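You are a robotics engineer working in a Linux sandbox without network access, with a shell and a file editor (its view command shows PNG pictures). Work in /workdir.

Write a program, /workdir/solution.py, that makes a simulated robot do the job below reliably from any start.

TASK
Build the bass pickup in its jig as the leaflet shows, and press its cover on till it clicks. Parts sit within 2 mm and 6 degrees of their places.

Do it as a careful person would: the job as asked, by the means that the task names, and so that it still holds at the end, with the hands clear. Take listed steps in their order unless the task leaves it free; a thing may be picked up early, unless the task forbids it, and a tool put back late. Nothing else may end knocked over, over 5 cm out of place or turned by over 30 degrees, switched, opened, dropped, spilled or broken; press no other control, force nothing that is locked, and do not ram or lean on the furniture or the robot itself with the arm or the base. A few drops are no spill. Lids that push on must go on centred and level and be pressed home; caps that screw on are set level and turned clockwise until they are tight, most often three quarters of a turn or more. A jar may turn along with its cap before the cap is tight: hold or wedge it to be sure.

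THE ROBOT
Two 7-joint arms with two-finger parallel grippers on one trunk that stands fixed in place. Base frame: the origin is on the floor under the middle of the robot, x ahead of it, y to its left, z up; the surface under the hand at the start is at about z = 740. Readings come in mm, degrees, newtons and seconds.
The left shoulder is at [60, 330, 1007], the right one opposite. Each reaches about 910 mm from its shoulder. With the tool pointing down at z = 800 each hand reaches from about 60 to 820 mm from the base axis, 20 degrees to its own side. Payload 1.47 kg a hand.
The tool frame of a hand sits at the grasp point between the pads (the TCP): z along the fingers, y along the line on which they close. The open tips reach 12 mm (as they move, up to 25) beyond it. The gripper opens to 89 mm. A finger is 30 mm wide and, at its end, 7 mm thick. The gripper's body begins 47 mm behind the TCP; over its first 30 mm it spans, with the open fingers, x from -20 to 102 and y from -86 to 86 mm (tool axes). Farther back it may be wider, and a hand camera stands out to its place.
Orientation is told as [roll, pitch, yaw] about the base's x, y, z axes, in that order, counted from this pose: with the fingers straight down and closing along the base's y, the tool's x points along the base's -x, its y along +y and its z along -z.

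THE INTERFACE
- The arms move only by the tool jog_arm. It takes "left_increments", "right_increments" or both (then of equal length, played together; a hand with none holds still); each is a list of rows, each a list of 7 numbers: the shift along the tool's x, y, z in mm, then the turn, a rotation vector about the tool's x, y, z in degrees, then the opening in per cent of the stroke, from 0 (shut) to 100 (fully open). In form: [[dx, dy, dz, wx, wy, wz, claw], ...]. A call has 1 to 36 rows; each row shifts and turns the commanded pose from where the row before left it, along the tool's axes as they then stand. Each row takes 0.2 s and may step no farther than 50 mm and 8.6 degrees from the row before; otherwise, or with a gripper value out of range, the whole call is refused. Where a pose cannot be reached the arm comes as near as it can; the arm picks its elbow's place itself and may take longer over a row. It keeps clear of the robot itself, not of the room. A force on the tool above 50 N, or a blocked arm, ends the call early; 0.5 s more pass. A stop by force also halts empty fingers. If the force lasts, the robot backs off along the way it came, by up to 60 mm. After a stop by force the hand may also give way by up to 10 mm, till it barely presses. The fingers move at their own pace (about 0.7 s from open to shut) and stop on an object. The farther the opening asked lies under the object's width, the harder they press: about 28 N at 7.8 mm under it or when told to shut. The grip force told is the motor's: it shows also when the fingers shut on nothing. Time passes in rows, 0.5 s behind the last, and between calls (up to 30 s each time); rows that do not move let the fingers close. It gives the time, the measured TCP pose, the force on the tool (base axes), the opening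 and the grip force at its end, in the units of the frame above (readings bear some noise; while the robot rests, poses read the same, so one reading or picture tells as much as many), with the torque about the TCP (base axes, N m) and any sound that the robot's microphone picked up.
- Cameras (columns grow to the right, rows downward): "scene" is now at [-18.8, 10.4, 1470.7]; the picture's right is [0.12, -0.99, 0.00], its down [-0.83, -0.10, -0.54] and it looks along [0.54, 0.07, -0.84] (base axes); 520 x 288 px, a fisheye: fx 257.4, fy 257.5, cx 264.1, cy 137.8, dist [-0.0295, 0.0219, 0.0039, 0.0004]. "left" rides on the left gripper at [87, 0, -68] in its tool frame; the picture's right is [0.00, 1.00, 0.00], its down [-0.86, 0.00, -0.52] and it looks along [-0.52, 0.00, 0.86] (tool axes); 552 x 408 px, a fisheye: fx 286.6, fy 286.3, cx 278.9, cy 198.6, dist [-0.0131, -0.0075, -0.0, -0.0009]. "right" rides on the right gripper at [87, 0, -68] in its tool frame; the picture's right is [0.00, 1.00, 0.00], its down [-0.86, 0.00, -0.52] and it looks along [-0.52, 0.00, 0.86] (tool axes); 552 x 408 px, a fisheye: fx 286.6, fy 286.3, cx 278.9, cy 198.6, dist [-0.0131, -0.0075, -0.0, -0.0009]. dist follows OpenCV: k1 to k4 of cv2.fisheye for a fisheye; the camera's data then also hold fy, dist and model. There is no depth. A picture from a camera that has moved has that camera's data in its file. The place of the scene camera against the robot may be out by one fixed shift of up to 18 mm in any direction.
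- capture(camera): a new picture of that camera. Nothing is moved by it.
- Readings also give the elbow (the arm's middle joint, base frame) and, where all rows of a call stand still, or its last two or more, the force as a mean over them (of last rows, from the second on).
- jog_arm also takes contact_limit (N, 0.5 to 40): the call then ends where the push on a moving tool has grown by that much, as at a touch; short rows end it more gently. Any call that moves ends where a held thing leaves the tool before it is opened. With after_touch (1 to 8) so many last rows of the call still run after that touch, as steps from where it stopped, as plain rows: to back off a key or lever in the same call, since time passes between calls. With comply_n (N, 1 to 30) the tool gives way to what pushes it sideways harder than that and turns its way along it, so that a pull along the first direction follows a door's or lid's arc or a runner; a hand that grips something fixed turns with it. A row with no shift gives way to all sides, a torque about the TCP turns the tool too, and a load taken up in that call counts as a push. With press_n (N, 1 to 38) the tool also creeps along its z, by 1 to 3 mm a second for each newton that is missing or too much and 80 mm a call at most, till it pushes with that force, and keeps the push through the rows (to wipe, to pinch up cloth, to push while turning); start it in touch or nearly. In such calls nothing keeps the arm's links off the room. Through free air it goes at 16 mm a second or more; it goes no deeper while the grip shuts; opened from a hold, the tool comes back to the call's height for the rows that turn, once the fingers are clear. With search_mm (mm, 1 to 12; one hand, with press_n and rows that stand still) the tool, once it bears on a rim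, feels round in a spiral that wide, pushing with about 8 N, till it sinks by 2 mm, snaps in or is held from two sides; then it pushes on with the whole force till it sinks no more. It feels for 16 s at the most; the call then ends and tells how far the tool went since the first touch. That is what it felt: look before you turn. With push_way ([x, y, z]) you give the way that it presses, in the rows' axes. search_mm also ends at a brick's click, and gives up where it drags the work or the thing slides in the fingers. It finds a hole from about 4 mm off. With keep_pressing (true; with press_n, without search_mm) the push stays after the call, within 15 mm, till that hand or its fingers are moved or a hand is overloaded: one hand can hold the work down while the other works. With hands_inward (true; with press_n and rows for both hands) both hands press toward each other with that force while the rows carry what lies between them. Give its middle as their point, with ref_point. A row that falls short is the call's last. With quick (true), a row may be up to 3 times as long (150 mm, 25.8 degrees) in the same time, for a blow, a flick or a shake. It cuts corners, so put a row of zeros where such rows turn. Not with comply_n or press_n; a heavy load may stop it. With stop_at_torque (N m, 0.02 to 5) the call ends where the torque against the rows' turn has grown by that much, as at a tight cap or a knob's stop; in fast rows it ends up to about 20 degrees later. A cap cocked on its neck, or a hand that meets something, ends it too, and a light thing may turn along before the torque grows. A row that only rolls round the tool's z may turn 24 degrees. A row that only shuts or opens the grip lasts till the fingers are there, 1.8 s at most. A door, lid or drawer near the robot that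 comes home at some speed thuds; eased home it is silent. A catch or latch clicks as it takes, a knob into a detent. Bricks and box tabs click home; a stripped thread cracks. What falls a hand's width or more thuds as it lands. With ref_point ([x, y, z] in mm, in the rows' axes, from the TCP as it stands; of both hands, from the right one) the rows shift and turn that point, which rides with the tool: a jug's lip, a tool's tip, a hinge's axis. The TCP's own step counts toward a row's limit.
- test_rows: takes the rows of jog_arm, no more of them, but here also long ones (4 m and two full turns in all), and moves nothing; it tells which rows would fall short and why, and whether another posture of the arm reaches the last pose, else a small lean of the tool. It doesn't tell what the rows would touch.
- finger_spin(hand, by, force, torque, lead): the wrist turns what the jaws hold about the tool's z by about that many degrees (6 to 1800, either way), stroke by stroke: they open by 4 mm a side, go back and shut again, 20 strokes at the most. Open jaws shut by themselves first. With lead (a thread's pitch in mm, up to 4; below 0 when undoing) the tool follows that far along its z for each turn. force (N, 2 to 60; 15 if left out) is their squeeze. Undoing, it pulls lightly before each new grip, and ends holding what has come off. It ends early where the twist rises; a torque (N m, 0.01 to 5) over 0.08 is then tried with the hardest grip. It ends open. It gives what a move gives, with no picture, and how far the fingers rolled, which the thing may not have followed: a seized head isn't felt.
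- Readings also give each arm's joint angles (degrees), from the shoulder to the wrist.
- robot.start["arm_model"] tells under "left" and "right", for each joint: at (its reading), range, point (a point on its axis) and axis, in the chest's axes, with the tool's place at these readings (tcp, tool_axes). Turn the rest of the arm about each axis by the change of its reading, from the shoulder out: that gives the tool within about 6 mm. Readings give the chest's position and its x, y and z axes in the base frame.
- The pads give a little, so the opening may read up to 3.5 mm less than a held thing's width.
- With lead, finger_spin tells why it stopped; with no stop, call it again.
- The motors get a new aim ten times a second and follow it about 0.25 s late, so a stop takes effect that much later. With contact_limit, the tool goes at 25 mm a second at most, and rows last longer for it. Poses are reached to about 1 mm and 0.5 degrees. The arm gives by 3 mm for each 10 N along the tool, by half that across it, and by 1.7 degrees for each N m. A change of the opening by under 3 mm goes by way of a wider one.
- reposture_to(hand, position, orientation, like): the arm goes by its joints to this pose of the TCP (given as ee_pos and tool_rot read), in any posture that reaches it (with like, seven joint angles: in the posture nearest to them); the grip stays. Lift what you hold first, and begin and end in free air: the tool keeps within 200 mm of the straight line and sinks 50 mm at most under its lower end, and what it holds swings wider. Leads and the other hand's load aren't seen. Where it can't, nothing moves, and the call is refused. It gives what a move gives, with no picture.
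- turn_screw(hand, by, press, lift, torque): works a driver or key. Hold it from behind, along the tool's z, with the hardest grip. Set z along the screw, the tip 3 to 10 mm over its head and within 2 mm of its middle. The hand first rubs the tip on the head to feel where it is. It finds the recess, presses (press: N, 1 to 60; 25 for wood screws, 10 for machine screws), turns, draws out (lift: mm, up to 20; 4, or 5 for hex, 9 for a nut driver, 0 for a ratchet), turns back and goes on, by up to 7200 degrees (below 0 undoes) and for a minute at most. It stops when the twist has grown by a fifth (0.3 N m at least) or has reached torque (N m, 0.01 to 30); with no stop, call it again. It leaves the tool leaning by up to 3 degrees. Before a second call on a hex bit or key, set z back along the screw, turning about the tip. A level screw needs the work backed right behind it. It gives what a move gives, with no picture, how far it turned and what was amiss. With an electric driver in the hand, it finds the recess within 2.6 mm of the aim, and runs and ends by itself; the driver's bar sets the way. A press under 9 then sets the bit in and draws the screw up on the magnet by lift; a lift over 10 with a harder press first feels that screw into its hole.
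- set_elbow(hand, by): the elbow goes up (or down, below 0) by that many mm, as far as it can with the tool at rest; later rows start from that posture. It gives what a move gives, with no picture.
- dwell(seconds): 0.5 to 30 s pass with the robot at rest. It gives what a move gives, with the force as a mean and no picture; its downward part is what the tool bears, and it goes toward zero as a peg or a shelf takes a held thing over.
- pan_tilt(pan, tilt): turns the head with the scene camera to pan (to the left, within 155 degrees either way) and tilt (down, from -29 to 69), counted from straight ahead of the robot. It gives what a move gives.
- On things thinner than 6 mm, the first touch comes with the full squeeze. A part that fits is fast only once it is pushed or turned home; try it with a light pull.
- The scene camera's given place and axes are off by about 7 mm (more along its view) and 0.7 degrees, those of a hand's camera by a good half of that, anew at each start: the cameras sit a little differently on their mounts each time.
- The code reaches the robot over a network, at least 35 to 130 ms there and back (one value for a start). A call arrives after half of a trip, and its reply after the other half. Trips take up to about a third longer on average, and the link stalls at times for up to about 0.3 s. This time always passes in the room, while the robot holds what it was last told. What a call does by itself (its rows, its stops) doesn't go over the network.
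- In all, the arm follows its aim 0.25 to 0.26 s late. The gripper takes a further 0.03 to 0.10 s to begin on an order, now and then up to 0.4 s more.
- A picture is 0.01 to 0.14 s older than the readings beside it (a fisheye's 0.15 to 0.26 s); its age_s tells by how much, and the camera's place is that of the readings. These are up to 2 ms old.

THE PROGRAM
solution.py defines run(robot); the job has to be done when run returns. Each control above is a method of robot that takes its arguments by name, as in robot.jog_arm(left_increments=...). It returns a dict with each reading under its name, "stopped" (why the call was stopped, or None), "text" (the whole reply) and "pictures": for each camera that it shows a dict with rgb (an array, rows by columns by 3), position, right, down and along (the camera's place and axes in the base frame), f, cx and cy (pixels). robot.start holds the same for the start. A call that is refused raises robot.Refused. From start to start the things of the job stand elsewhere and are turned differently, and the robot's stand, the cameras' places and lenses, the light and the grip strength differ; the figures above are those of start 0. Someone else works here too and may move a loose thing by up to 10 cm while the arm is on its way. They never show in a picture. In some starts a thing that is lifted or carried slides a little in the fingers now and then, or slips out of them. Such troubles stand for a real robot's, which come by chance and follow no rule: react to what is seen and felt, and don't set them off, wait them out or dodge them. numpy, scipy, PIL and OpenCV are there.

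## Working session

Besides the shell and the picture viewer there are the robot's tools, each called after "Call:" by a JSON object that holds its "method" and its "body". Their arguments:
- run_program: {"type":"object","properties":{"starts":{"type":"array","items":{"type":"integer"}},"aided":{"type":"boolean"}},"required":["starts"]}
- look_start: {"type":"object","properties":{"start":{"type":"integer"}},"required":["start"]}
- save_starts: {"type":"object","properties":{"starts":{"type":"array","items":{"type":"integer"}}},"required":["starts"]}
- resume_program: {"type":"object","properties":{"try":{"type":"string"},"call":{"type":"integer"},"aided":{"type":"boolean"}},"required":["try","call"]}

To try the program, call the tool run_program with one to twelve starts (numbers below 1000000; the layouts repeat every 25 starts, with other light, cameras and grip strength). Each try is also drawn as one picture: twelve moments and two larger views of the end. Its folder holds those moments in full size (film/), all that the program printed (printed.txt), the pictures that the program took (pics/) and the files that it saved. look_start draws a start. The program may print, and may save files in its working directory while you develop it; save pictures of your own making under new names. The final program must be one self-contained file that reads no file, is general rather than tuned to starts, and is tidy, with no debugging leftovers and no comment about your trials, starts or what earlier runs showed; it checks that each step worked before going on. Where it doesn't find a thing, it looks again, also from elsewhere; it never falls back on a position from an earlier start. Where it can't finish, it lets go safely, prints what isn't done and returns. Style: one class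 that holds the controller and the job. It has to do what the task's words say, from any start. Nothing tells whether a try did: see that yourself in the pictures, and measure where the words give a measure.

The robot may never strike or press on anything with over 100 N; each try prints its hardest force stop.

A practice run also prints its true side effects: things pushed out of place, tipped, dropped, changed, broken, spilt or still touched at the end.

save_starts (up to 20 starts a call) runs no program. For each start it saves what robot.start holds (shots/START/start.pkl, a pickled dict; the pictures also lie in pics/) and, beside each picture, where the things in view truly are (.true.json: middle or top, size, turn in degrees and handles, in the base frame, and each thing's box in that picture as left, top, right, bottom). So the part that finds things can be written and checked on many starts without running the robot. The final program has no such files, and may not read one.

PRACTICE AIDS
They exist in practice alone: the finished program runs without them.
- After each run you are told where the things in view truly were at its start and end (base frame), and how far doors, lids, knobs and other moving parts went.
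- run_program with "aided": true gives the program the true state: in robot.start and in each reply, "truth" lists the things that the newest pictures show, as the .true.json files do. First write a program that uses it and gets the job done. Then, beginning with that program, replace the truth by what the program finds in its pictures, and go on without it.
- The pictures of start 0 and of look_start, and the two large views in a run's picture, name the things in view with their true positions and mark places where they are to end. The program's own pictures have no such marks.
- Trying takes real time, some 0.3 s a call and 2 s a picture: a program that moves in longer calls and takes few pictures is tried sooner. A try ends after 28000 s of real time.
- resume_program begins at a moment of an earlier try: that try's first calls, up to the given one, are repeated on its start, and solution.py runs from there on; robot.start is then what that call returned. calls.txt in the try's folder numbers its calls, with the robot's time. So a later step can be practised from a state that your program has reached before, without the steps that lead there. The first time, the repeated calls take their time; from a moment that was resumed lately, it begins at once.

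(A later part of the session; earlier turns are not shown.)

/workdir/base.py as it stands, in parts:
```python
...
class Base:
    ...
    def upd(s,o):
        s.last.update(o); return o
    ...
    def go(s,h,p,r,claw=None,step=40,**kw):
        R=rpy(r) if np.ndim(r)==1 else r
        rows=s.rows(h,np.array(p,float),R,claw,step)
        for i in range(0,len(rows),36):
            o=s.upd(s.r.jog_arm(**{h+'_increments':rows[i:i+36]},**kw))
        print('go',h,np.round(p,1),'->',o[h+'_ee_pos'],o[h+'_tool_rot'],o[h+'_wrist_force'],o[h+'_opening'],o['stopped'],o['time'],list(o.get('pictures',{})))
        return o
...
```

```bash
cd /workdir; cut -c1-150 runs/004_start0/printed.txt | head -72; cat > geo.py <<'E'
import numpy as np, cv2
from scipy.spatial.transform import Rotation as Rot
def project(p,X,C=None,pos=None):
    C=np.c_[p['right'],p['down'],p['along']] if C is None else C
    pos=p['position'] if pos is None else pos
    Y=(np.asarray(X,float)-pos)@C
    r=np.hypot(Y[...,0],Y[...,1]); th=np.arctan2(r,Y[...,2]); k=p['dist']; t2=th*th
    d=th*(1+t2*(k[0]+t2*(k[1]+t2*(k[2]+t2*k[3]))))/np.maximum(r,1e-9)
    return np.stack([p['f']*d*Y[...,0]+p['cx'],p['fy']*d*Y[...,1]+p['cy']],-1)
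def ray(p,uv,C=None):
    C=np.c_[p['right'],p['down'],p['along']] if C is None else C
    uv=np.asarray(uv,float)
    x=(uv[...,0]-p['cx'])/p['f'];y=(uv[...,1]-p['cy'])/p['fy'];d=np.hypot(x,y);th=d.copy();k=p['dist']
    for _ in range(8):
        t2=th*th; th=d/(1+t2*(k[0]+t2*(k[1]+t2*(k[2]+t2*k[3]))))
    s=np.sin(th)/np.maximum(d,1e-9)
    return np.stack([x*s,y*s,np.cos(th)],-1)@C.T
E
python3 - <<'E'
import pickle,numpy as np,cv2
from geo import *
np.set_printoptions(precision=2,suppress=True,linewidth=200)
S=pickle.load(open('/workdir/runs/004_start0/shots.pkl','rb'))
g0=cv2.cvtColor(S[0][2]['rgb'],cv2.COLOR_RGB2GRAY)
mask=np.zeros_like(g0);mask[100:260,120:450]=255
pts=cv2.goodFeaturesToTrack(g0,60,0.03,6,mask=mask)
r=ray(S[0][2],pts[:,0]);X=S[0][2]['position']+r*((755-S[0][2]['position'][2])/r[:,2])[:,None]
for n,h,p,l,t in S:
    g=cv2.cvtColor(p['rgb'],cv2.COLOR_RGB2GRAY)
    pr=project(p,X).astype('f4')
    q,st,_=cv2.calcOpticalFlowPyrLK(g0,g,pts,pr[:,None].copy(),flags=cv2.OPTFLOW_USE_INITIAL_FLOW,winSize=(11,11),maxLevel=0)
    print(n,np.array(l[h+'_ee_pos']),p['position'],p['position']-l[h+'_ee_pos'],np.median(q[:,0]-pts[:,0],0),np.median(q[:,0]-pr,0))
E
```

```text
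go right [ 400 -300 1000] -> [398.8, -299.5, 1001.9] [0.2, 0.0, 0.1] [0.0, 0.0, -0.5] 88.8 None 1.8 []
go left [600 100 850] -> [598.8, 98.3, 850.1] [0.0, 0.0, 0.0] [-0.6, -0.4, -0.4] 89.0 None 5.1 []
dwell [598.8, 98.5, 850.0] [0.0, 0.0, 0.0] [-0.7, -0.1, 1.0] [55.1, 35.6, -39.1, 96.2, 25.8, 57.5, -172.8] 6.2
dwell [598.7, 98.5, 850.0] [0.0, 0.0, 0.0] [-0.1, 0.1, -0.5] [55.1, 35.6, -39.1, 96.2, 25.8, 57.5, -172.8] 7.3
dwell [598.8, 98.5, 850.1] [0.0, 0.0, 0.0] [0.7, -0.5, 1.1] [55.1, 35.6, -39.1, 96.2, 25.8, 57.5, -172.8] 8.4
dwell [598.8, 98.5, 850.1] [0.0, 0.0, 0.0] [0.6, 0.6, 1.2] [55.1, 35.6, -39.1, 96.2, 25.8, 57.5, -172.8] 9.4
[513.1  97.8 917.9] [ 0.52  0.   -0.86]
[513.1  97.8 917.9] [ 0.52  0.   -0.86]
zero [598.6, 99.4, 850.0] [0.0, 0.0, 0.0] [-0.2, -0.2, 0.0] [55.0, 35.5, -39.1, 96.3, 25.7, 57.5, -172.9] 11.2
[513.   99.  918.2] [ 0.52  0.   -0.86]
zero [598.7, 99.3, 850.1] [0.0, 0.0, 0.0] [0.3, -0.2, 0.2] [55.0, 35.5, -39.1, 96.3, 25.7, 57.5, -172.9] 12.1
[513.   98.9 918.2] [ 0.52  0.   -0.86]
zero [598.6, 99.3, 850.0] [0.0, 0.0, 0.0] [1.2, 0.4, -0.8] [55.0, 35.5, -39.1, 96.3, 25.7, 57.5, -172.9] 13.0
[513.   98.9 918.2] [ 0.52  0.   -0.86]
y+0.2 [598.6, 99.3, 850.1] [0.0, 0.0, 0.0] [1.1, 0.0, -0.7] [55.0, 35.5, -39.1, 96.3, 25.7, 57.5, -172.9] 13.9
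[513.   98.9 918.2] [ 0.52  0.   -0.86]
y+0.2 [599.8, 100.5, 850.1] [0.0, 0.0, 0.0] [-0.6, 0.0, 0.1] [54.8, 35.6, -39.0, 96.1, 25.7, 57.6, -173.0] 14.8
[514.  100.1 918.2] [ 0.52  0.   -0.86]
y+0.2 [599.8, 100.5, 850.2] [0.0, 0.0, 0.0] [-0.1, 0.2, -1.1] [54.8, 35.6, -39.0, 96.1, 25.7, 57.6, -173.0] 15.6
[513.9 100.1 918.3] [ 0.52  0.   -0.86]
y+0.2 [599.8, 100.5, 850.2] [0.0, 0.0, 0.0] [0.5, 0.6, -0.2] [54.8, 35.6, -39.0, 96.1, 25.7, 57.6, -173.0] 16.5
[513.9 100.1 918.3] [ 0.52  0.   -0.86]
y+0.2 [599.5, 101.5, 849.9] [0.0, 0.0, 0.0] [-0.4, 0.5, -0.4] [54.8, 35.5, -39.0, 96.3, 25.7, 57.5, -173.1] 17.4
[513.9 101.1 918.1] [ 0.52  0.   -0.86]
y-0.2 [599.5, 101.4, 849.9] [0.0, 0.0, 0.0] [0.3, -0.6, -0.4] [54.8, 35.5, -39.0, 96.3, 25.7, 57.5, -173.1] 18.3
[513.9 100.9 918.1] [ 0.52  0.   -0.86]
y-0.2 [599.5, 101.4, 849.9] [0.0, 0.0, 0.0] [1.2, 0.7, 0.0] [54.8, 35.5, -39.0, 96.3, 25.7, 57.5, -173.1] 19.2
[513.9 101.  918.1] [ 0.52  0.   -0.86]
y-0.2 [599.9, 100.8, 850.0] [0.0, 0.0, 0.0] [0.3, -0.5, 0.5] [54.8, 35.6, -39.0, 96.1, 25.7, 57.6, -173.0] 20.1
[514.1  99.7 918.2] [ 0.52  0.   -0.86]
y-0.2 [599.9, 100.8, 850.0] [0.0, 0.0, 0.0] [-0.1, 0.6, 0.4] [54.8, 35.6, -39.0, 96.1, 25.7, 57.6, -173.0] 20.9
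[514.1  99.8 918.2] [ 0.52  0.   -0.86]
y-0.2 [600.0, 99.5, 850.0] [0.0, 0.0, 0.0] [-0.6, -0.6, 0.5] [54.8, 35.6, -38.9, 96.0, 25.7, 57.6, -172.9] 21.8
[514.1  98.8 918.3] [ 0.52  0.   -0.86]
y+1.0 [599.8, 100.9, 850.0] [0.0, 0.0, 0.0] [0.1, -0.1, -0.6] [54.8, 35.5, -38.9, 96.2, 25.6, 57.5, -173.0] 22.7
[513.8 100.6 918.1] [ 0.52  0.   -0.86]
y+1.0 [599.5, 101.8, 849.9] [0.0, 0.0, 0.0] [-0.1, 0.4, 0.2] [54.7, 35.4, -39.0, 96.4, 25.6, 57.4, -173.1] 23.6
[514.1 101.7 918.2] [ 0.52  0.   -0.86]
y-1.0 [599.8, 100.8, 850.1] [0.0, 0.0, 0.0] [-0.3, 0.3, -0.3] [54.7, 35.5, -38.9, 96.2, 25.6, 57.5, -173.0] 24.5
[514.  100.2 918.1] [ 0.52  0.   -0.86]
y-1.0 [599.8, 99.9, 850.0] [0.0, 0.0, 0.0] [0.3, 0.2, -0.5] [54.7, 35.6, -38.8, 96.1, 25.6, 57.6, -172.9] 25.4
[514.2  99.2 918.1] [ 0.52  0.   -0.86]
y+3.0 [599.3, 103.2, 849.9] [0.0, 0.0, 0.1] [-0.3, -0.3, 0.7] [54.6, 35.3, -38.9, 96.6, 25.5, 57.3, -173.1] 26.3
[513.8 102.6 918.1] [ 0.52  0.   -0.86]
y-3.0 [600.2, 99.9, 850.0] [0.0, 0.0, 0.0] [0.3, 1.2, 0.2] [54.6, 35.5, -38.7, 96.0, 25.5, 57.5, -172.8] 27.1
[514.3  99.3 918.3] [ 0.52  0.   -0.86]
z+10.0 [600.8, 99.8, 840.1] [0.0, 0.0, 0.0] [-0.5, 0.6, 1.0] [54.1, 36.4, -38.0, 96.3, 26.0, 56.4, -173.1] 28.4
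[514.8  99.1 908.4] [ 0.52  0.   -0.86]
z-10.0 [600.5, 99.9, 849.8] [0.0, 0.0, 0.0] [-0.9, -0.1, -0.1] [54.2, 35.4, -38.2, 96.0, 25.2, 57.4, -172.6] 29.7
[514.5  99.2 918. ] [ 0.52  0.   -0.86]
z+10.0 [600.5, 100.7, 840.5] [0.0, 0.0, 0.0] [-0.2, 0.4, -0.1] [53.8, 36.2, -37.6, 96.4, 25.6, 56.3, -173.0] 31.0
[514.9  99.9 908.7] [ 0.52  0.   -0.86]
z-10.0 [600.1, 100.2, 850.8] [0.0, 0.0, 0.0] [-0.4, 0.2, -0.4] [54.0, 35.1, -37.9, 96.1, 24.8, 57.4, -172.5] 32.3
[514.5  99.8 919.1] [ 0.52 -0.   -0.86]
z+30.0 [600.2, 101.0, 819.8] [0.0, 0.0, 0.0] [-0.2, 0.1, 0.3] [50.2, 36.5, -32.7, 97.5, 23.7, 53.0, -171.9] 33.6
[514.5 100.6 887.9] [ 0.52  0.   -0.86]
z-30.0 [600.6, 100.7, 850.9] [0.0, 0.0, 0.1] [0.0, -0.3, 0.3] [50.4, 33.7, -33.4, 96.3, 21.5, 56.5, -170.5] 34.9
[514.6 100.3 919. ] [ 0.52 -0.   -0.86]
z+30.0 [599.5, 100.4, 820.7] [0.0, 0.0, 0.0] [-0.3, -0.4, 0.8] [49.3, 36.0, -31.5, 97.7, 22.7, 52.8, -171.2] 36.2
[513.9  99.8 888.9] [ 0.52  0.   -0.86]
z-30.0 [598.9, 100.6, 849.9] [0.0, 0.0, 0.0] [0.3, -0.1, 0.1] [51.0, 33.7, -33.9, 96.7, 21.8, 56.3, -170.7] 37.5
[513.  100.3 917.9] [ 0.52  0.   -0.86]
{'stopped': None, 'text': 'left hand would fall short: row 1 (row 1: the arm is stretched; short by 57.0 mm and 0.0 degrees; no clear posture reaches 
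{'stopped': None, 'text': 'left hand would fall short: row 1 (row 1: joint 7 at its end (1 is at the shoulder); short by 0.0 mm and 33.0 degrees; anot
{'stopped': None, 'text': 'every row is in reach', 'every row is in reach': '', 'pictures': {}}
{'stopped': None, 'text': 'left hand would fall short: row 1, 2, 3 (row 1: joint 7 at its end (1 is at the shoulder); short by 0.0 mm and 33.0 degrees
t0 [598.8  98.5 850.1] [513.1  97.8 917.9] [-85.7  -0.7  67.8] [ 0. -0.] [0.01 0.  ]
t1 [598.8  98.5 850.1] [513.1  97.8 917.9] [-85.7  -0.7  67.8] [-0.04 -0.01] [-0.03 -0.01]
z0 [598.6  99.4 850. ] [513.   99.  918.2] [-85.6  -0.4  68.2] [-1.32  0.45] [0.26 0.5 ]
z1 [598.7  99.3 850.1] [513.   98.9 918.2] [-85.7  -0.4  68.1] [-1.38  0.12] [0.05 0.21]
z2 [598.6  99.3 850. ] [513.   98.9 918.2] [-85.6  -0.4  68.2] [-1.5   0.18] [-0.08  0.33]
y5 [598.6  99.3 850.1] [513.   98.9 918.2] [-85.6  -0.4  68.1] [-1.42  0.14] [-0.    0.26]
y6 [599.8 100.5 850.1] [514.  100.1 918.2] [-85.8  -0.4  68.1] [-2.39 -0.85] [0.69 0.55]
y7 [599.8 100.5 850.2] [513.9 100.1 918.3] [-85.9  -0.4  68.1] [-3.07 -1.26] [-0.1   0.13]
y8 [599.8 100.5 850.2] [513.9 100.1 918.3] [-85.9  -0.4  68.1] [-3.09 -1.27] [-0.1   0.18]
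y9 [599.5 101.5 849.9] [513.9 101.1 918.1] [-85.6  -0.4  68.2] [-4.36 -0.86] [0.06 0.32]
y10 [599.5 101.4 849.9] [513.9 100.9 918.1] [-85.6  -0.5  68.2] [-4.4 -1.2] [-0.33 -0.01]
y11 [599.5 101.4 849.9] [513.9 101.  918.1] [-85.6  -0.4  68.2] [-4.45 -1.14] [-0.21  0.05]
y12 [599.9 100.8 850. ] [514.1  99.7 918.2] [-85.8  -1.1  68.2] [-2.94 -1.35] [-0.42  0.14]
y13 [599.9 100.8 850. ] [514.1  99.8 918.2] [-85.8  -1.   68.2] [-3.06 -1.3 ] [-0.46  0.21]
y14 [600.   99.5 850. ] [514.1  98.8 918.3] [-85.9  -0.7  68.3] [-1.57 -1.74] [-0.13 -0.14]
y15 [599.8 100.9 850. ] [513.8 100.6 918.1] [-86.   -0.3  68.1] [-3.28 -1.24] [ 0.45 -0.16]
y16 [599.5 101.8 849.9] [514.1 101.7 918.2] [-85.4  -0.1  68.3] [-5.18 -0.84] [-0.01  0.71]
y17 [599.8 100.8 850.1] [514.  100.2 918.1] [-85.8  -0.6  68. ] [-4.09 -1.6 ] [-0.93 -0.29]
y18 [599.8  99.9 850. ] [514.2  99.2 918.1] [-85.6  -0.7  68.1] [-2.1  -1.39] [-0.05  0.12]
y19 [599.3 103.2 849.9] [513.8 102.6 918.1] [-85.5  -0.6  68.2] [-6.71 -0.74] [-0.25  0.25]
y20 [600.2  99.9 850. ] [514.3  99.3 918.3] [-85.9  -0.6  68.3] [-1.88 -1.42] [0.14 0.37]
y21 [600.8  99.8 840.1] [514.8  99.1 908.4] [-86.   -0.7  68.3] [-3.46  5.43] [-0.42  0.53]
y22 [600.5  99.9 849.8] [514.5  99.2 918. ] [-86.   -0.7  68.2] [-2.1 -1.8] [-0.08 -0.08]
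y23 [600.5 100.7 840.5] [514.9  99.9 908.7] [-85.6  -0.8  68.2] [-4.79  5.37] [-0.67  0.67]
y24 [600.1 100.2 850.8] [514.5  99.8 919.1] [-85.6  -0.4  68.3] [-2.79 -2.46] [-0.26  0.24]
y25 [600.2 101.  819.8] [514.5 100.6 887.9] [-85.7  -0.4  68.1] [-8.1  23.01] [-0.55  1.66]
y26 [600.6 100.7 850.9] [514.6 100.3 919. ] [-86.   -0.4  68.1] [-3.48 -3.08] [-0.21 -0.35]
y27 [599.5 100.4 820.7] [513.9  99.8 888.9] [-85.6  -0.6  68.2] [-6.83 22.64] [-0.7   2.06]
y28 [598.9 100.6 849.9] [513.  100.3 917.9] [-85.9  -0.3  68. ] [-3.18  0.08] [0.06 0.02]
```

```bash
cd /workdir; cat base.py > solution.py; cat >> solution.py <<'E'
def run(robot):
    np.set_printoptions(precision=2,suppress=True,linewidth=200)
    b=Base(robot)
    b.go('right',[400,-300,1000],[0,0,0])
    h='left'
    cmd=np.array([600,100,850.])
    b.go(h,cmd,[0,0,0])
    def mv(rows,**kw):
        nonlocal cmd
        o=b.upd(robot.jog_arm(left_increments=[[-r[0],r[1],-r[2],0,0,0,100] for r in rows],**kw))
        cmd=cmd+np.sum(rows,0)
        e=np.array(o[h+'_ee_pos'])-cmd
        o2=robot.dwell(seconds=0.5)
        print(len(rows),np.sum(rows,0),kw,'err',e,np.array(o2[h+'_ee_pos'])-cmd,o2[h+'_tool_rot'])
    for i in range(12): mv([[0,0.1,0]])
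    for i in range(12): mv([[0.1,0,0]])
    for i in range(12): mv([[0,0,0.1]])
    for i in range(10): mv([[0,0,-1]])
    for i in range(6): mv([[0,0,2]])
    for i in range(6): mv([[0,0,-1]]*5)
    for i in range(6): mv([[0,0,1]]*5,contact_limit=3)
    for i in range(6): mv([[0,0,-.25]]*20)
    for i in range(6): mv([[0,0,5]],contact_limit=3)
    for i in range(6): mv([[0,0,-1]]*5,comply_n=3)
    for i in range(10): mv([[0,(-1)**i*0.5,0]])
    for i in range(10): mv([[0,1,0],[0,-1,0]])
    for i in range(6): mv([[0,0,0]])
E
```

```text
(no output)
```

Call:
{"method": "run_program", "body": {"starts": [0], "aided": true}}

```text
start 0: the program ran to its end; ended at 243 s after 218 calls; force stops 0; side effects: none; picture: runs/005_start0/film.png
truly, at the start (base frame, mm): pickup baseplate middle [588.0, 239.0, 750.0], turned -102.0 degrees; ferrite bar middle [541.0, 103.0, 757.0], turned -96.0 degrees; wound coil middle [603.0, 36.0, 746.0], turned -95.0 degrees; wound coil middle [699.0, 322.0, 746.0], turned 147.0 degrees; pole piece middle [491.0, 215.0, 752.0], turned 129.0 degrees; pole piece middle [683.0, 192.0, 752.0], turned 156.0 degrees; pole piece middle [575.0, -75.0, 752.0], turned 37.0 degrees; pole piece middle [759.0, 116.0, 752.0], turned -86.0 degrees; pole piece middle [503.0, -90.0, 752.0], turned 81.0 degrees; pole piece middle [670.0, 261.0, 752.0], turned 5.0 degrees; pole piece middle [558.0, -3.0, 752.0], turned 38.0 degrees; pole piece middle [592.0, 159.0, 752.0], turned 64.0 degrees; pickup cover middle [531.0, -176.0, 750.0], turned 173.0 degrees; magnet rest middle [541.0, 103.0, 747.0], turned -96.0 degrees; pole holder middle [685.0, -130.0, 747.0], turned -90.0 degrees
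truly, at the end (base frame, mm): pickup baseplate middle [588.0, 239.0, 750.0], turned -102.0 degrees; ferrite bar middle [541.0, 103.0, 757.0], turned -96.0 degrees; wound coil middle [603.0, 36.0, 746.0], turned -95.0 degrees; wound coil middle [699.0, 322.0, 746.0], turned 147.0 degrees; pole piece middle [491.0, 215.0, 752.0], turned 129.0 degrees; pole piece middle [683.0, 192.0, 752.0], turned 156.0 degrees; pole piece middle [575.0, -75.0, 752.0], turned 37.0 degrees; pole piece middle [759.0, 116.0, 752.0], turned -86.0 degrees; pole piece middle [503.0, -90.0, 752.0], turned 81.0 degrees; pole piece middle [670.0, 261.0, 752.0], turned 5.0 degrees; pole piece middle [558.0, -3.0, 752.0], turned 38.0 degrees; pole piece middle [592.0, 159.0, 752.0], turned 64.0 degrees; pickup cover middle [531.0, -176.0, 750.0], turned 173.0 degrees; magnet rest middle [541.0, 103.0, 747.0], turned -96.0 degrees; pole holder middle [685.0, -130.0, 747.0], turned -90.0 degrees; leaflet middle [923.0, 93.0, 873.0], turned -84.0 degrees
3} err [0.1 0.  6.1] [0.3 0.  6.1] [0.0, 0.0, 0.0]
1 [0 0 5] {'contact_limit': 3} err [-0.   0.1  6.6] [-0.   0.3  6.3] [0.0, 0.0, 0.0]
1 [0 0 5] {'contact_limit': 3} err [-0.1 -0.4  6.3] [-0.  -0.3  6.3] [0.0, 0.0, 0.0]
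5 [ 0  0 -5] {'comply_n': 3} err [ 0.2 -0.1  6.1] [ 0.3 -0.3  6.4] [0.0, 0.0, 0.0]
5 [ 0  0 -5] {'comply_n': 3} err [-0.  -0.8  5.4] [ 0.1 -0.8  5.8] [0.0, 0.0, 0.0]
5 [ 0  0 -5] {'comply_n': 3} err [ 0.1 -0.3  5.9] [ 0.1 -0.3  6.1] [0.0, 0.0, 0.0]
5 [ 0  0 -5] {'comply_n': 3} err [-0.2 -0.2  6.2] [-0.2 -0.2  6.2] [0.0, 0.0, 0.0]
5 [ 0  0 -5] {'comply_n': 3} err [-0.1 -0.7  6.3] [-0.  -0.7  6.6] [0.0, 0.0, 0.0]
5 [ 0  0 -5] {'comply_n': 3} err [ 0.1 -0.8  6.1] [ 0.1 -0.8  6.4] [0.0, 0.0, 0.0]
1 [0.  0.5 0. ] {} err [-0.  -0.3  6.2] [-0.  -0.5  6.1] [0.0, 0.0, 0.0]
1 [ 0.  -0.5  0. ] {} err [ 0.1 -0.8  6.2] [ 0.1 -0.8  6.2] [0.0, 0.0, 0.0]
1 [0.  0.5 0. ] {} err [ 0.2 -0.3  6.3] [ 0.2 -0.4  6.2] [0.0, 0.0, 0.0]
1 [ 0.  -0.5  0. ] {} err [0.2 0.1 6.2] [0.2 0.1 6.2] [0.0, 0.0, 0.0]
1 [0.  0.5 0. ] {} err [ 0.2 -0.4  6.2] [ 0.2 -0.4  6.2] [0.0, 0.0, 0.0]
1 [ 0.  -0.5  0. ] {} err [0.2 0.1 6.2] [0.2 0.1 6.2] [0.0, 0.0, 0.0]
1 [0.  0.5 0. ] {} err [ 0.2 -0.4  6.2] [ 0.2 -0.4  6.2] [0.0, 0.0, 0.0]
1 [ 0.  -0.5  0. ] {} err [0.2 0.1 6.2] [0.2 0.1 6.2] [0.0, 0.0, 0.0]
1 [0.  0.5 0. ] {} err [ 0.2 -0.4  6.2] [ 0.2 -0.4  6.3] [0.0, 0.0, 0.0]
1 [ 0.  -0.5  0. ] {} err [0.2 0.1 6.2] [0.2 0.1 6.2] [0.0, 0.0, 0.0]
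2 [0 0 0] {} err [0.2 0.1 6.2] [0.2 0.1 6.2] [0.0, 0.0, 0.0]
2 [0 0 0] {} err [0.2 0.1 6.2] [0.2 0.1 6.2] [0.0, 0.0, 0.0]
2 [0 0 0] {} err [-0.8 -1.1  6.1] [-0.8 -1.   6.1] [0.0, 0.0, 0.0]
2 [0 0 0] {} err [-0.7 -1.   6.1] [-0.7 -1.   6. ] [0.0, 0.0, 0.0]
2 [0 0 0] {} err [-0.3 -0.5  5.9] [-0.3 -0.5  5.8] [0.0, 0.0, 0.0]
2 [0 0 0] {} err [-0.4 -0.1  5.9] [-0.4 -0.1  5.7] [0.0, 0.0, 0.0]
2 [0 0 0] {} err [-0.4  0.   5.8] [-0.3 -0.1  5.8] [0.0, 0.0, 0.0]
2 [0 0 0] {} err [-0.1  0.1  6.8] [-0.2  0.1  6.7] [0.0, 0.0, 0.0]
2 [0 0 0] {} err [-0.4  0.1  5.9] [-0.4  0.1  6. ] [0.0, 0.0, 0.0]
2 [0 0 0] {} err [-0.2 -1.   6. ] [-0.2 -1.   5.9] [0.0, 0.0, 0.0]
1 [0 0 0] {} err [-0.2 -1.   5.9] [-0.2 -1.   5.9] [0.0, 0.0, 0.0]
1 [0 0 0] {} err [-0.2 -1.   5.9] [-0.2 -1.   5.9] [0.0, 0.0, 0.0]
1 [0 0 0] {} err [-0.2 -1.   5.9] [-0.2 -1.   5.9] [0.0, 0.0, 0.0]
1 [0 0 0] {} err [-0.2 -1.   5.9] [-0.2 -1.   5.9] [0.0, 0.0, 0.0]
1 [0 0 0] {} err [-0.2 -1.   5.9] [-0.2 -1.   5.9] [0.0, 0.0, 0.0]
1 [0 0 0] {} err [-0.2 -1.   5.9] [-0.2 -1.   5.9] [0.0, 0.0, 0.0]
```

```bash
cd /workdir; cat runs/005_start0/printed.txt
```

```text
go right [ 400 -300 1000] -> [398.5, -299.7, 1001.9] [0.2, -0.1, 0.1] [0.0, -0.2, -0.4] 88.8 None 1.8 []
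go left [600. 100. 850.] -> [598.6, 99.8, 849.3] [0.1, 0.1, 0.1] [-0.6, -0.4, -0.7] 89.0 None 4.5 []
1 [0.  0.1 0. ] {} err [-0.4 -1.  -0.5] [-0.4 -1.  -0.6] [0.0, 0.0, 0.0]
1 [0.  0.1 0. ] {} err [-0.5  0.1 -0.3] [-0.5  0.  -0.3] [0.0, 0.0, 0.0]
1 [0.  0.1 0. ] {} err [-0.5 -0.1 -0.3] [-0.5 -0.1 -0.3] [0.0, 0.0, 0.0]
1 [0.  0.1 0. ] {} err [ 0.2  0.1 -0.5] [ 0.1  0.  -0.3] [0.0, 0.0, 0.0]
1 [0.  0.1 0. ] {} err [ 0.1 -0.1 -0.3] [ 0.1 -0.1 -0.3] [0.0, 0.0, 0.0]
1 [0.  0.1 0. ] {} err [ 0.1 -0.2 -0.3] [ 0.1 -0.2 -0.3] [0.0, 0.0, 0.0]
1 [0.  0.1 0. ] {} err [ 0.1 -0.3 -0.3] [ 0.1 -0.3 -0.3] [0.0, 0.0, 0.0]
1 [0.  0.1 0. ] {} err [-0.2  0.7 -0.3] [-0.2  0.6 -0.3] [0.0, 0.0, 0.0]
1 [0.  0.1 0. ] {} err [-0.2  0.5 -0.3] [-0.2  0.5 -0.3] [0.0, 0.0, 0.0]
1 [0.  0.1 0. ] {} err [-0.2  0.4 -0.3] [-0.2  0.4 -0.3] [0.0, 0.0, 0.0]
1 [0.  0.1 0. ] {} err [-0.2  0.3 -0.3] [-0.2  0.3 -0.3] [0.0, 0.0, 0.0]
1 [0.  0.1 0. ] {} err [-0.1  0.2  0.9] [-0.2  0.2  0.8] [0.0, 0.0, 0.0]
1 [0.1 0.  0. ] {} err [-0.3  0.2  0.8] [-0.2  0.1 -0.3] [0.0, 0.0, 0.0]
1 [0.1 0.  0. ] {} err [-0.3  0.  -0.1] [-0.3  0.  -0.2] [0.0, 0.0, 0.0]
1 [0.1 0.  0. ] {} err [-0.4  0.  -0.2] [-0.4  0.  -0.2] [0.0, 0.0, 0.0]
1 [0.1 0.  0. ] {} err [-0.5  0.  -0.2] [-0.5  0.  -0.2] [0.0, 0.0, 0.0]
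1 [0.1 0.  0. ] {} err [-0.6  0.  -0.2] [-0.6  0.  -0.2] [0.0, 0.0, 0.0]
1 [0.1 0.  0. ] {} err [-0.7  0.  -0.2] [-0.7  0.  -0.2] [0.0, 0.0, 0.0]
1 [0.1 0.  0. ] {} err [-0.8  0.  -0.2] [-0.8  0.  -0.2] [0.0, 0.0, 0.0]
1 [0.1 0.  0. ] {} err [-0.   0.1 -0.5] [-0.1  0.2 -0.4] [0.0, 0.0, 0.0]
1 [0.1 0.  0. ] {} err [-0.2  0.2 -0.5] [-0.2  0.2 -0.5] [0.0, 0.0, 0.0]
1 [0.1 0.  0. ] {} err [-0.3  0.2 -0.5] [-0.3  0.2 -0.4] [0.0, 0.0, 0.0]
1 [0.1 0.  0. ] {} err [-0.4  0.2 -0.5] [-0.4  0.2 -0.4] [0.0, 0.0, 0.0]
1 [0.1 0.  0. ] {} err [-0.5  0.2 -0.5] [-0.5  0.2 -0.5] [0.0, 0.0, 0.0]
1 [0.  0.  0.1] {} err [-0.5  0.2 -0.6] [-0.5  0.2 -0.6] [0.0, 0.0, 0.0]
1 [0.  0.  0.1] {} err [-0.1  0.1  0.8] [-0.2  0.1  0.6] [0.0, 0.0, 0.0]
1 [0.  0.  0.1] {} err [-0.2  0.1  0.6] [-0.2  0.1  0.6] [0.0, 0.0, 0.0]
1 [0.  0.  0.1] {} err [-0.2  0.1  0.5] [-0.2  0.1  0.5] [0.0, 0.0, 0.0]
1 [0.  0.  0.1] {} err [-0.2  0.1  0.3] [-0.2  0.1  0.3] [0.0, 0.0, 0.0]
1 [0.  0.  0.1] {} err [-0.2  0.1  0.3] [-0.2  0.1  0.3] [0.0, 0.0, 0.0]
1 [0.  0.  0.1] {} err [-0.1  0.1  0.2] [-0.1  0.1  0.2] [0.0, 0.0, 0.0]
1 [0.  0.  0.1] {} err [-0.2  0.1  0.1] [-0.2  0.1  0.1] [0.0, 0.0, 0.0]
1 [0.  0.  0.1] {} err [-0.2  0.1 -0.1] [-0.2  0.1 -0. ] [0.0, 0.0, 0.0]
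1 [0.  0.  0.1] {} err [-0.2  0.1 -0.2] [-0.1  0.1 -0.1] [0.0, 0.0, 0.0]
1 [0.  0.  0.1] {} err [-0.2  0.1 -0.2] [-0.2  0.1 -0.3] [0.0, 0.0, 0.0]
1 [0.  0.  0.1] {} err [-0.1 -0.6 -0.5] [-0.1 -0.6 -0.4] [0.0, 0.0, 0.0]
1 [ 0  0 -1] {} err [-0.3  0.5 -0.3] [-0.3  0.4 -0.2] [0.0, 0.0, 0.0]
1 [ 0  0 -1] {} err [-0.3  0.4  0.8] [-0.3  0.4  0.8] [0.0, 0.0, 0.0]
1 [ 0  0 -1] {} err [-0.1  0.3  0.6] [-0.1  0.3  0.7] [0.0, 0.0, 0.0]
1 [ 0  0 -1] {} err [-0.1  0.1  0.7] [-0.1  0.1  0.9] [0.0, 0.0, 0.0]
1 [ 0  0 -1] {} err [-0.3  0.2  0.5] [-0.3  0.2  0.7] [0.0, 0.0, 0.0]
1 [ 0  0 -1] {} err [-0.1  0.4  0.4] [-0.2  0.3 -0.4] [0.0, 0.0, 0.0]
1 [ 0  0 -1] {} err [-0.2  0.1 -0.2] [-0.2  0.2 -0.3] [0.0, 0.0, 0.0]
1 [ 0  0 -1] {} err [-0.2  0.2  0.7] [-0.2  0.2  0.7] [0.0, 0.0, 0.0]
1 [ 0  0 -1] {} err [-1.   0.2  0.2] [-0.7  0.5  0.2] [0.0, 0.0, 0.0]
1 [ 0  0 -1] {} err [-0.8  0.1 -0.5] [-0.7  0.  -0.3] [0.0, 0.0, 0.0]
1 [0 0 2] {} err [-0.6  0.2 -0.1] [-0.7  0.2 -0.3] [0.0, 0.0, 0.0]
1 [0 0 2] {} err [-0.7  0.2  0.3] [-0.8  0.2 -0.1] [0.0, 0.0, 0.0]
1 [0 0 2] {} err [-0.4 -0.2 -0.4] [-0.5 -0.1 -0.6] [0.0, 0.0, 0.0]
1 [0 0 2] {} err [-0.4 -0.4 -0.2] [-0.5 -0.3 -0.6] [0.0, 0.0, 0.0]
1 [0 0 2] {} err [-0.   0.7 -0.7] [-0.2  0.7 -0.8] [0.0, 0.0, 0.0]
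1 [0 0 2] {} err [-0.1  0.7 -0.6] [-0.1  0.7 -0.9] [0.0, 0.0, 0.0]
5 [ 0  0 -5] {} err [-0.5  0.  -0.3] [-0.5  0.  -0.2] [0.0, 0.0, 0.0]
5 [ 0  0 -5] {} err [-0.5 -0.1 -0.5] [-0.4 -0.3 -0.2] [0.0, 0.0, 0.0]
5 [ 0  0 -5] {} err [-0.1  0.   0.5] [-0.1 -0.1  0.7] [0.0, 0.0, 0.0]
5 [ 0  0 -5] {} err [0.3 0.7 0.9] [0.2 0.7 0.7] [0.0, 0.0, 0.0]
5 [ 0  0 -5] {} err [-0.3 -0.3 -0.2] [-0.2 -0.4  0.1] [0.0, 0.0, 0.0]
5 [ 0  0 -5] {} err [-0.3 -0.4  0.3] [-0.2 -0.5  0.6] [0.0, 0.0, 0.0]
5 [0 0 5] {'contact_limit': 3} err [0.6 0.5 0.1] [ 0.5  0.4 -0.1] [0.0, 0.0, 0.0]
5 [0 0 5] {'contact_limit': 3} err [-0.3  0.6  0.1] [-0.3  0.6 -0. ] [0.0, 0.0, 0.0]
5 [0 0 5] {'contact_limit': 3} err [-0.3 -0.3 -0. ] [-0.3 -0.4 -0. ] [0.0, 0.0, 0.0]
5 [0 0 5] {'contact_limit': 3} err [-0.5 -0.1  0.6] [-0.6  0.   0.2] [0.0, 0.0, 0.0]
5 [0 0 5] {'contact_limit': 3} err [0.2 0.6 0.3] [-0.   0.6 -0. ] [0.0, 0.0, 0.0]
5 [0 0 5] {'contact_limit': 3} err [0.1 0.  0.2] [ 0.2 -0.1  0.2] [0.0, 0.0, 0.0]
20 [ 0.  0. -5.] {} err [-0.2 -0.4  0.8] [-0.1 -0.4  0.9] [0.0, 0.0, 0.0]
20 [ 0.  0. -5.] {} err [-0.1  0.   1.7] [-0.1 -0.1  1.8] [0.0, 0.0, 0.0]
20 [ 0.  0. -5.] {} err [-0.1  0.   2.4] [-0.   0.   2.6] [0.0, 0.0, 0.0]
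20 [ 0.  0. -5.] {} err [-0.2  0.   4.5] [-0.2  0.   4.5] [0.0, 0.0, 0.0]
20 [ 0.  0. -5.] {} err [0.1 0.5 5. ] [0.1 0.5 5.1] [0.0, 0.0, 0.0]
20 [ 0.  0. -5.] {} err [-0.2  0.3  5.8] [-0.2  0.3  5.9] [0.0, 0.0, 0.0]
1 [0 0 5] {'contact_limit': 3} err [-0.5  0.3  5.4] [-0.1  0.3  5.4] [0.0, 0.0, 0.0]
1 [0 0 5] {'contact_limit': 3} err [-0.6 -0.8  6.4] [-0.5 -0.2  6.2] [0.0, 0.0, 0.0]
1 [0 0 5] {'contact_limit': 3} err [0.7 0.  6.2] [ 0.5 -0.1  6. ] [0.0, 0.0, 0.0]
1 [0 0 5] {'contact_limit': 3} err [0.1 0.  6.1] [0.3 0.  6.1] [0.0, 0.0, 0.0]
1 [0 0 5] {'contact_limit': 3} err [-0.   0.1  6.6] [-0.   0.3  6.3] [0.0, 0.0, 0.0]
1 [0 0 5] {'contact_limit': 3} err [-0.1 -0.4  6.3] [-0.  -0.3  6.3] [0.0, 0.0, 0.0]
5 [ 0  0 -5] {'comply_n': 3} err [ 0.2 -0.1  6.1] [ 0.3 -0.3  6.4] [0.0, 0.0, 0.0]
5 [ 0  0 -5] {'comply_n': 3} err [-0.  -0.8  5.4] [ 0.1 -0.8  5.8] [0.0, 0.0, 0.0]
5 [ 0  0 -5] {'comply_n': 3} err [ 0.1 -0.3  5.9] [ 0.1 -0.3  6.1] [0.0, 0.0, 0.0]
5 [ 0  0 -5] {'comply_n': 3} err [-0.2 -0.2  6.2] [-0.2 -0.2  6.2] [0.0, 0.0, 0.0]
5 [ 0  0 -5] {'comply_n': 3} err [-0.1 -0.7  6.3] [-0.  -0.7  6.6] [0.0, 0.0, 0.0]
5 [ 0  0 -5] {'comply_n': 3} err [ 0.1 -0.8  6.1] [ 0.1 -0.8  6.4] [0.0, 0.0, 0.0]
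1 [0.  0.5 0. ] {} err [-0.  -0.3  6.2] [-0.  -0.5  6.1] [0.0, 0.0, 0.0]
1 [ 0.  -0.5  0. ] {} err [ 0.1 -0.8  6.2] [ 0.1 -0.8  6.2] [0.0, 0.0, 0.0]
1 [0.  0.5 0. ] {} err [ 0.2 -0.3  6.3] [ 0.2 -0.4  6.2] [0.0, 0.0, 0.0]
1 [ 0.  -0.5  0. ] {} err [0.2 0.1 6.2] [0.2 0.1 6.2] [0.0, 0.0, 0.0]
1 [0.  0.5 0. ] {} err [ 0.2 -0.4  6.2] [ 0.2 -0.4  6.2] [0.0, 0.0, 0.0]
1 [ 0.  -0.5  0. ] {} err [0.2 0.1 6.2] [0.2 0.1 6.2] [0.0, 0.0, 0.0]
1 [0.  0.5 0. ] {} err [ 0.2 -0.4  6.2] [ 0.2 -0.4  6.2] [0.0, 0.0, 0.0]
1 [ 0.  -0.5  0. ] {} err [0.2 0.1 6.2] [0.2 0.1 6.2] [0.0, 0.0, 0.0]
1 [0.  0.5 0. ] {} err [ 0.2 -0.4  6.2] [ 0.2 -0.4  6.3] [0.0, 0.0, 0.0]
1 [ 0.  -0.5  0. ] {} err [0.2 0.1 6.2] [0.2 0.1 6.2] [0.0, 0.0, 0.0]
2 [0 0 0] {} err [0.2 0.1 6.2] [0.2 0.1 6.2] [0.0, 0.0, 0.0]
2 [0 0 0] {} err [0.2 0.1 6.2] [0.2 0.1 6.2] [0.0, 0.0, 0.0]
2 [0 0 0] {} err [-0.8 -1.1  6.1] [-0.8 -1.   6.1] [0.0, 0.0, 0.0]
2 [0 0 0] {} err [-0.7 -1.   6.1] [-0.7 -1.   6. ] [0.0, 0.0, 0.0]
2 [0 0 0] {} err [-0.3 -0.5  5.9] [-0.3 -0.5  5.8] [0.0, 0.0, 0.0]
2 [0 0 0] {} err [-0.4 -0.1  5.9] [-0.4 -0.1  5.7] [0.0, 0.0, 0.0]
2 [0 0 0] {} err [-0.4  0.   5.8] [-0.3 -0.1  5.8] [0.0, 0.0, 0.0]
2 [0 0 0] {} err [-0.1  0.1  6.8] [-0.2  0.1  6.7] [0.0, 0.0, 0.0]
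2 [0 0 0] {} err [-0.4  0.1  5.9] [-0.4  0.1  6. ] [0.0, 0.0, 0.0]
2 [0 0 0] {} err [-0.2 -1.   6. ] [-0.2 -1.   5.9] [0.0, 0.0, 0.0]
1 [0 0 0] {} err [-0.2 -1.   5.9] [-0.2 -1.   5.9] [0.0, 0.0, 0.0]
1 [0 0 0] {} err [-0.2 -1.   5.9] [-0.2 -1.   5.9] [0.0, 0.0, 0.0]
1 [0 0 0] {} err [-0.2 -1.   5.9] [-0.2 -1.   5.9] [0.0, 0.0, 0.0]
1 [0 0 0] {} err [-0.2 -1.   5.9] [-0.2 -1.   5.9] [0.0, 0.0, 0.0]
1 [0 0 0] {} err [-0.2 -1.   5.9] [-0.2 -1.   5.9] [0.0, 0.0, 0.0]
1 [0 0 0] {} err [-0.2 -1.   5.9] [-0.2 -1.   5.9] [0.0, 0.0, 0.0]
```

```bash
cd /workdir; python3 - <<'E'
import pickle,numpy as np
from base import *
np.set_printoptions(precision=3,suppress=True,linewidth=200)
S=pickle.load(open('runs/004_start0/shots.pkl','rb'))
p=S[0][2];C0=np.c_[p['right'],p['down'],p['along']]
for n,h,p,l,t in S:
    C=np.c_[p['right'],p['down'],p['along']]
    print(n,p['position']-l[h+'_ee_pos'],np.degrees(Rot.from_matrix(C@C0.T).as_rotvec()),l[h+'_tool_rot'],l[h+'_joint angles'])
E
```

```text
t0 [-85.7  -0.7  67.8] [0. 0. 0.] [0.0, 0.0, 0.0] [55.1, 35.6, -39.1, 96.2, 25.8, 57.5, -172.8]
t1 [-85.7  -0.7  67.8] [0.002 0.    0.001] [0.0, 0.0, 0.0] [55.1, 35.6, -39.1, 96.2, 25.8, 57.5, -172.8]
z0 [-85.6  -0.4  68.2] [ 0.002  0.005 -0.001] [0.0, 0.0, 0.0] [55.0, 35.5, -39.1, 96.3, 25.7, 57.5, -172.9]
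z1 [-85.7  -0.4  68.1] [ 0.002  0.005 -0.001] [0.0, 0.0, 0.0] [55.0, 35.5, -39.1, 96.3, 25.7, 57.5, -172.9]
z2 [-85.6  -0.4  68.2] [0.002 0.005 0.001] [0.0, 0.0, 0.0] [55.0, 35.5, -39.1, 96.3, 25.7, 57.5, -172.9]
y5 [-85.6  -0.4  68.1] [ 0.002  0.005 -0.001] [0.0, 0.0, 0.0] [55.0, 35.5, -39.1, 96.3, 25.7, 57.5, -172.9]
y6 [-85.8  -0.4  68.1] [-0.007 -0.026 -0.01 ] [0.0, 0.0, 0.0] [54.8, 35.6, -39.0, 96.1, 25.7, 57.6, -173.0]
y7 [-85.9  -0.4  68.1] [-0.008 -0.026 -0.004] [0.0, 0.0, 0.0] [54.8, 35.6, -39.0, 96.1, 25.7, 57.6, -173.0]
y8 [-85.9  -0.4  68.1] [-0.008 -0.026 -0.004] [0.0, 0.0, 0.0] [54.8, 35.6, -39.0, 96.1, 25.7, 57.6, -173.0]
y9 [-85.6  -0.4  68.2] [-0.012 -0.008  0.016] [0.0, 0.0, 0.0] [54.8, 35.5, -39.0, 96.3, 25.7, 57.5, -173.1]
y10 [-85.6  -0.5  68.2] [-0.015 -0.008  0.009] [0.0, 0.0, 0.0] [54.8, 35.5, -39.0, 96.3, 25.7, 57.5, -173.1]
y11 [-85.6  -0.4  68.2] [-0.01  -0.008  0.01 ] [0.0, 0.0, 0.0] [54.8, 35.5, -39.0, 96.3, 25.7, 57.5, -173.1]
y12 [-85.8  -1.1  68.2] [ 0.001 -0.013 -0.012] [0.0, 0.0, 0.0] [54.8, 35.6, -39.0, 96.1, 25.7, 57.6, -173.0]
y13 [-85.8  -1.   68.2] [-0.006 -0.013 -0.011] [0.0, 0.0, 0.0] [54.8, 35.6, -39.0, 96.1, 25.7, 57.6, -173.0]
y14 [-85.9  -0.7  68.3] [ 0.018 -0.021 -0.019] [0.0, 0.0, 0.0] [54.8, 35.6, -38.9, 96.0, 25.7, 57.6, -172.9]
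y15 [-86.   -0.3  68.1] [-0.004 -0.013 -0.007] [0.0, 0.0, 0.0] [54.8, 35.5, -38.9, 96.2, 25.6, 57.5, -173.0]
y16 [-85.4  -0.1  68.3] [-0.015 -0.021 -0.001] [0.0, 0.0, 0.0] [54.7, 35.4, -39.0, 96.4, 25.6, 57.4, -173.1]
y17 [-85.8  -0.6  68. ] [-0.003 -0.01  -0.019] [0.0, 0.0, 0.0] [54.7, 35.5, -38.9, 96.2, 25.6, 57.5, -173.0]
y18 [-85.6  -0.7  68.1] [ 0.017 -0.021  0.005] [0.0, 0.0, 0.0] [54.7, 35.6, -38.8, 96.1, 25.6, 57.6, -172.9]
y19 [-85.5  -0.6  68.2] [0.01  0.008 0.018] [0.0, 0.0, 0.1] [54.6, 35.3, -38.9, 96.6, 25.5, 57.3, -173.1]
y20 [-85.9  -0.6  68.3] [ 0.001 -0.013 -0.005] [0.0, 0.0, 0.0] [54.6, 35.5, -38.7, 96.0, 25.5, 57.5, -172.8]
y21 [-86.   -0.7  68.3] [ 0.013 -0.005 -0.009] [0.0, 0.0, 0.0] [54.1, 36.4, -38.0, 96.3, 26.0, 56.4, -173.1]
y22 [-86.   -0.7  68.2] [ 0.001  0.003 -0.015] [0.0, 0.0, 0.0] [54.2, 35.4, -38.2, 96.0, 25.2, 57.4, -172.6]
y23 [-85.6  -0.8  68.2] [ 0.001 -0.005 -0.005] [0.0, 0.0, 0.0] [53.8, 36.2, -37.6, 96.4, 25.6, 56.3, -173.0]
y24 [-85.6  -0.4  68.3] [-0.03  -0.021  0.007] [0.0, 0.0, 0.0] [54.0, 35.1, -37.9, 96.1, 24.8, 57.4, -172.5]
y25 [-85.7  -0.4  68.1] [ 0.003 -0.005 -0.011] [0.0, 0.0, 0.0] [50.2, 36.5, -32.7, 97.5, 23.7, 53.0, -171.9]
y26 [-86.   -0.4  68.1] [-0.021 -0.018 -0.012] [0.0, 0.0, 0.1] [50.4, 33.7, -33.4, 96.3, 21.5, 56.5, -170.5]
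y27 [-85.6  -0.6  68.2] [ 0.001  0.008 -0.002] [0.0, 0.0, 0.0] [49.3, 36.0, -31.5, 97.7, 22.7, 52.8, -171.2]
y28 [-85.9  -0.3  68. ] [-0.001 -0.    -0.01 ] [0.0, 0.0, 0.0] [51.0, 33.7, -33.9, 96.7, 21.8, 56.3, -170.7]
```

```bash
cd /workdir; cat > base.py <<'E'
import numpy as np, cv2, pickle
from scipy.spatial.transform import Rotation as Rot
R0=np.diag([-1.,1.,-1.])
def rpy(r):
    return Rot.from_euler('xyz',r,degrees=True).as_matrix()@R0
class Base:
    def __init__(s,robot):
        s.r=robot; s.last=dict(robot.start); s.shots=[]
        s.claw={h:min(100.,s.last[h+'_opening']/0.885) for h in('left','right')}
        s.cmd={h:s.pose(h) for h in ('left','right')}
        np.set_printoptions(precision=2,suppress=True,linewidth=200)
    def pose(s,h):
        return np.array(s.last[h+'_ee_pos'],float), rpy(s.last[h+'_tool_rot'])
    def upd(s,o):
        s.last.update(o); return o
    def rows(s,h,p,R,claw=None,step=40,astep=7):
        p0,Ra=s.cmd[h]
        if claw is not None: s.claw[h]=claw
        rv=Rot.from_matrix(Ra.T@R).as_rotvec()
        n=int(max(1,np.ceil(np.linalg.norm(p-p0)/step),np.ceil(np.degrees(np.linalg.norm(rv))/astep)))
        out=[];pc,Rc=p0.copy(),Ra.copy()
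        for i in range(1,n+1):
            Ri=Ra@Rot.from_rotvec(rv*i/n).as_matrix()
            d=np.round(Rc.T@(p0+(p-p0)*i/n-pc),1); w=np.round(np.degrees(Rot.from_matrix(Rc.T@Ri).as_rotvec()),1)
            pc=pc+Rc@d; Rc=Rc@Rot.from_rotvec(np.radians(w)).as_matrix()
            out.append([*map(float,d),*map(float,w),float(s.claw[h])])
        return out,(pc,Rc)
    def show(s,h,t,o):
        print(t,h,'->',o[h+'_ee_pos'],o[h+'_tool_rot'],'F',o[h+'_wrist_force'],'T',o[h+'_torque'],'op',o[h+'_opening'],o[h+'_gripper_force'],o['stopped'],o['time'],o[h+'_joint angles'],
          {k:v for k,v in o.items() if not k.startswith(('left_','right_','chest','head','text','time','stopped','pictures','truth','left joints','right joints'))})
    def go(s,h,p,r,claw=None,step=40,still=0,**kw):
        R=rpy(r) if np.ndim(r)==1 else r
        rows,c=s.rows(h,np.array(p,float),R,claw,step)
        rows+=[[0,0,0,0,0,0,float(s.claw[h])]]*still
        for i in range(0,len(rows),36):
            o=s.upd(s.r.jog_arm(**{h+'_increments':rows[i:i+36]},**kw))
        m=s.pose(h)
        s.cmd[h]=c if not o['stopped'] and np.linalg.norm(m[0]-c[0])<3 else m
        s.show(h,'go %s'%np.round(p,1),o)
        return o
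    def snap(s,h,name,settle=True):
        if settle: s.upd(s.r.dwell(seconds=0.5))
        o=s.r.capture(camera=h)
        p=o['pictures'][h]
        s.shots.append((name,h,p,{k:v for k,v in s.last.items() if k!='pictures'},o.get('truth')))
        cv2.imwrite(name+'.png',p['rgb'][:,:,::-1])
        return p
    def save(s):
        pickle.dump(s.shots,open('shots.pkl','wb'))
    def view(s,h,name,target,yaw,pitch,dist,roll=0,up=0.3):
        R=rpy([roll,pitch,yaw])
        d=R@np.array([-np.sin(0.545-up),0,np.cos(0.545-up)])
        cam=np.array(target)-d*dist
        p=cam-R@np.array([87,0,-68.])
        s.go(h,p,R); s.snap(h,name)
E
cat base.py > solution.py; cat >> solution.py <<'E'
def run(robot):
    b=Base(robot)
    b.go('left',[380,420,1090],[0,0,0])
    h='right'
    T=[531,-176,760]
    k=0
    for yaw,pitch,roll,dist,up in [(0,0,0,190,.2),(0,15,0,190,.1),(0,-15,0,240,0),(0,0,15,200,.2),(0,0,-15,200,.4),(-45,0,0,170,.2),(-90,0,0,170,.2),(-90,15,0,220,0),(-130,0,0,180,.3),(-60,0,10,300,.5),(40,0,0,180,.2),(90,0,0,180,.1),(90,10,-10,260,-.1),(0,0,0,300,-.1)]:
        b.view(h,'r%d'%k,T,yaw,pitch,dist,roll,up);k+=1
    for i,(T,yaw,pitch,dist) in enumerate([([685,-130,754],0,0,200),([685,-130,754],-60,-10,200),([685,-130,754],60,0,200),([603,36,753],0,0,140),([603,36,753],90,-10,140),([603,36,753],45,-10,140),([541,103,760],0,0,140),([541,103,760],90,0,140),([575,-75,764],0,-20,140),([575,-75,764],70,-20,140)]):
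        b.view(h,'s%d'%i,T,yaw,pitch,dist,0,.2)
    b.go('right',[450,-250,1000],[0,0,0])
    h='left'
    for i,(T,yaw,pitch,dist) in enumerate([([685,40,760],0,0,200),([685,40,760],-45,-15,180),([685,40,760],-90,-15,170),([685,40,760],-20,-20,170),([685,40,760],30,-10,180),([685,40,760],90,15,180),
      ([588,239,750],78,0,140),([588,239,750],30,20,150),([588,239,750],-12,0,140),([588,239,750],-12,-20,140),([588,239,750],-60,0,140),([588,239,750],-102,0,140),([588,239,750],-102,20,140),([588,239,750],-140,0,140),([699,322,753],-33,0,135),([699,322,753],57,0,135)]):
        b.view(h,'l%d'%i,T,yaw,pitch,dist,0,.2)
    b.save()
E
```

```text
(no output)
```

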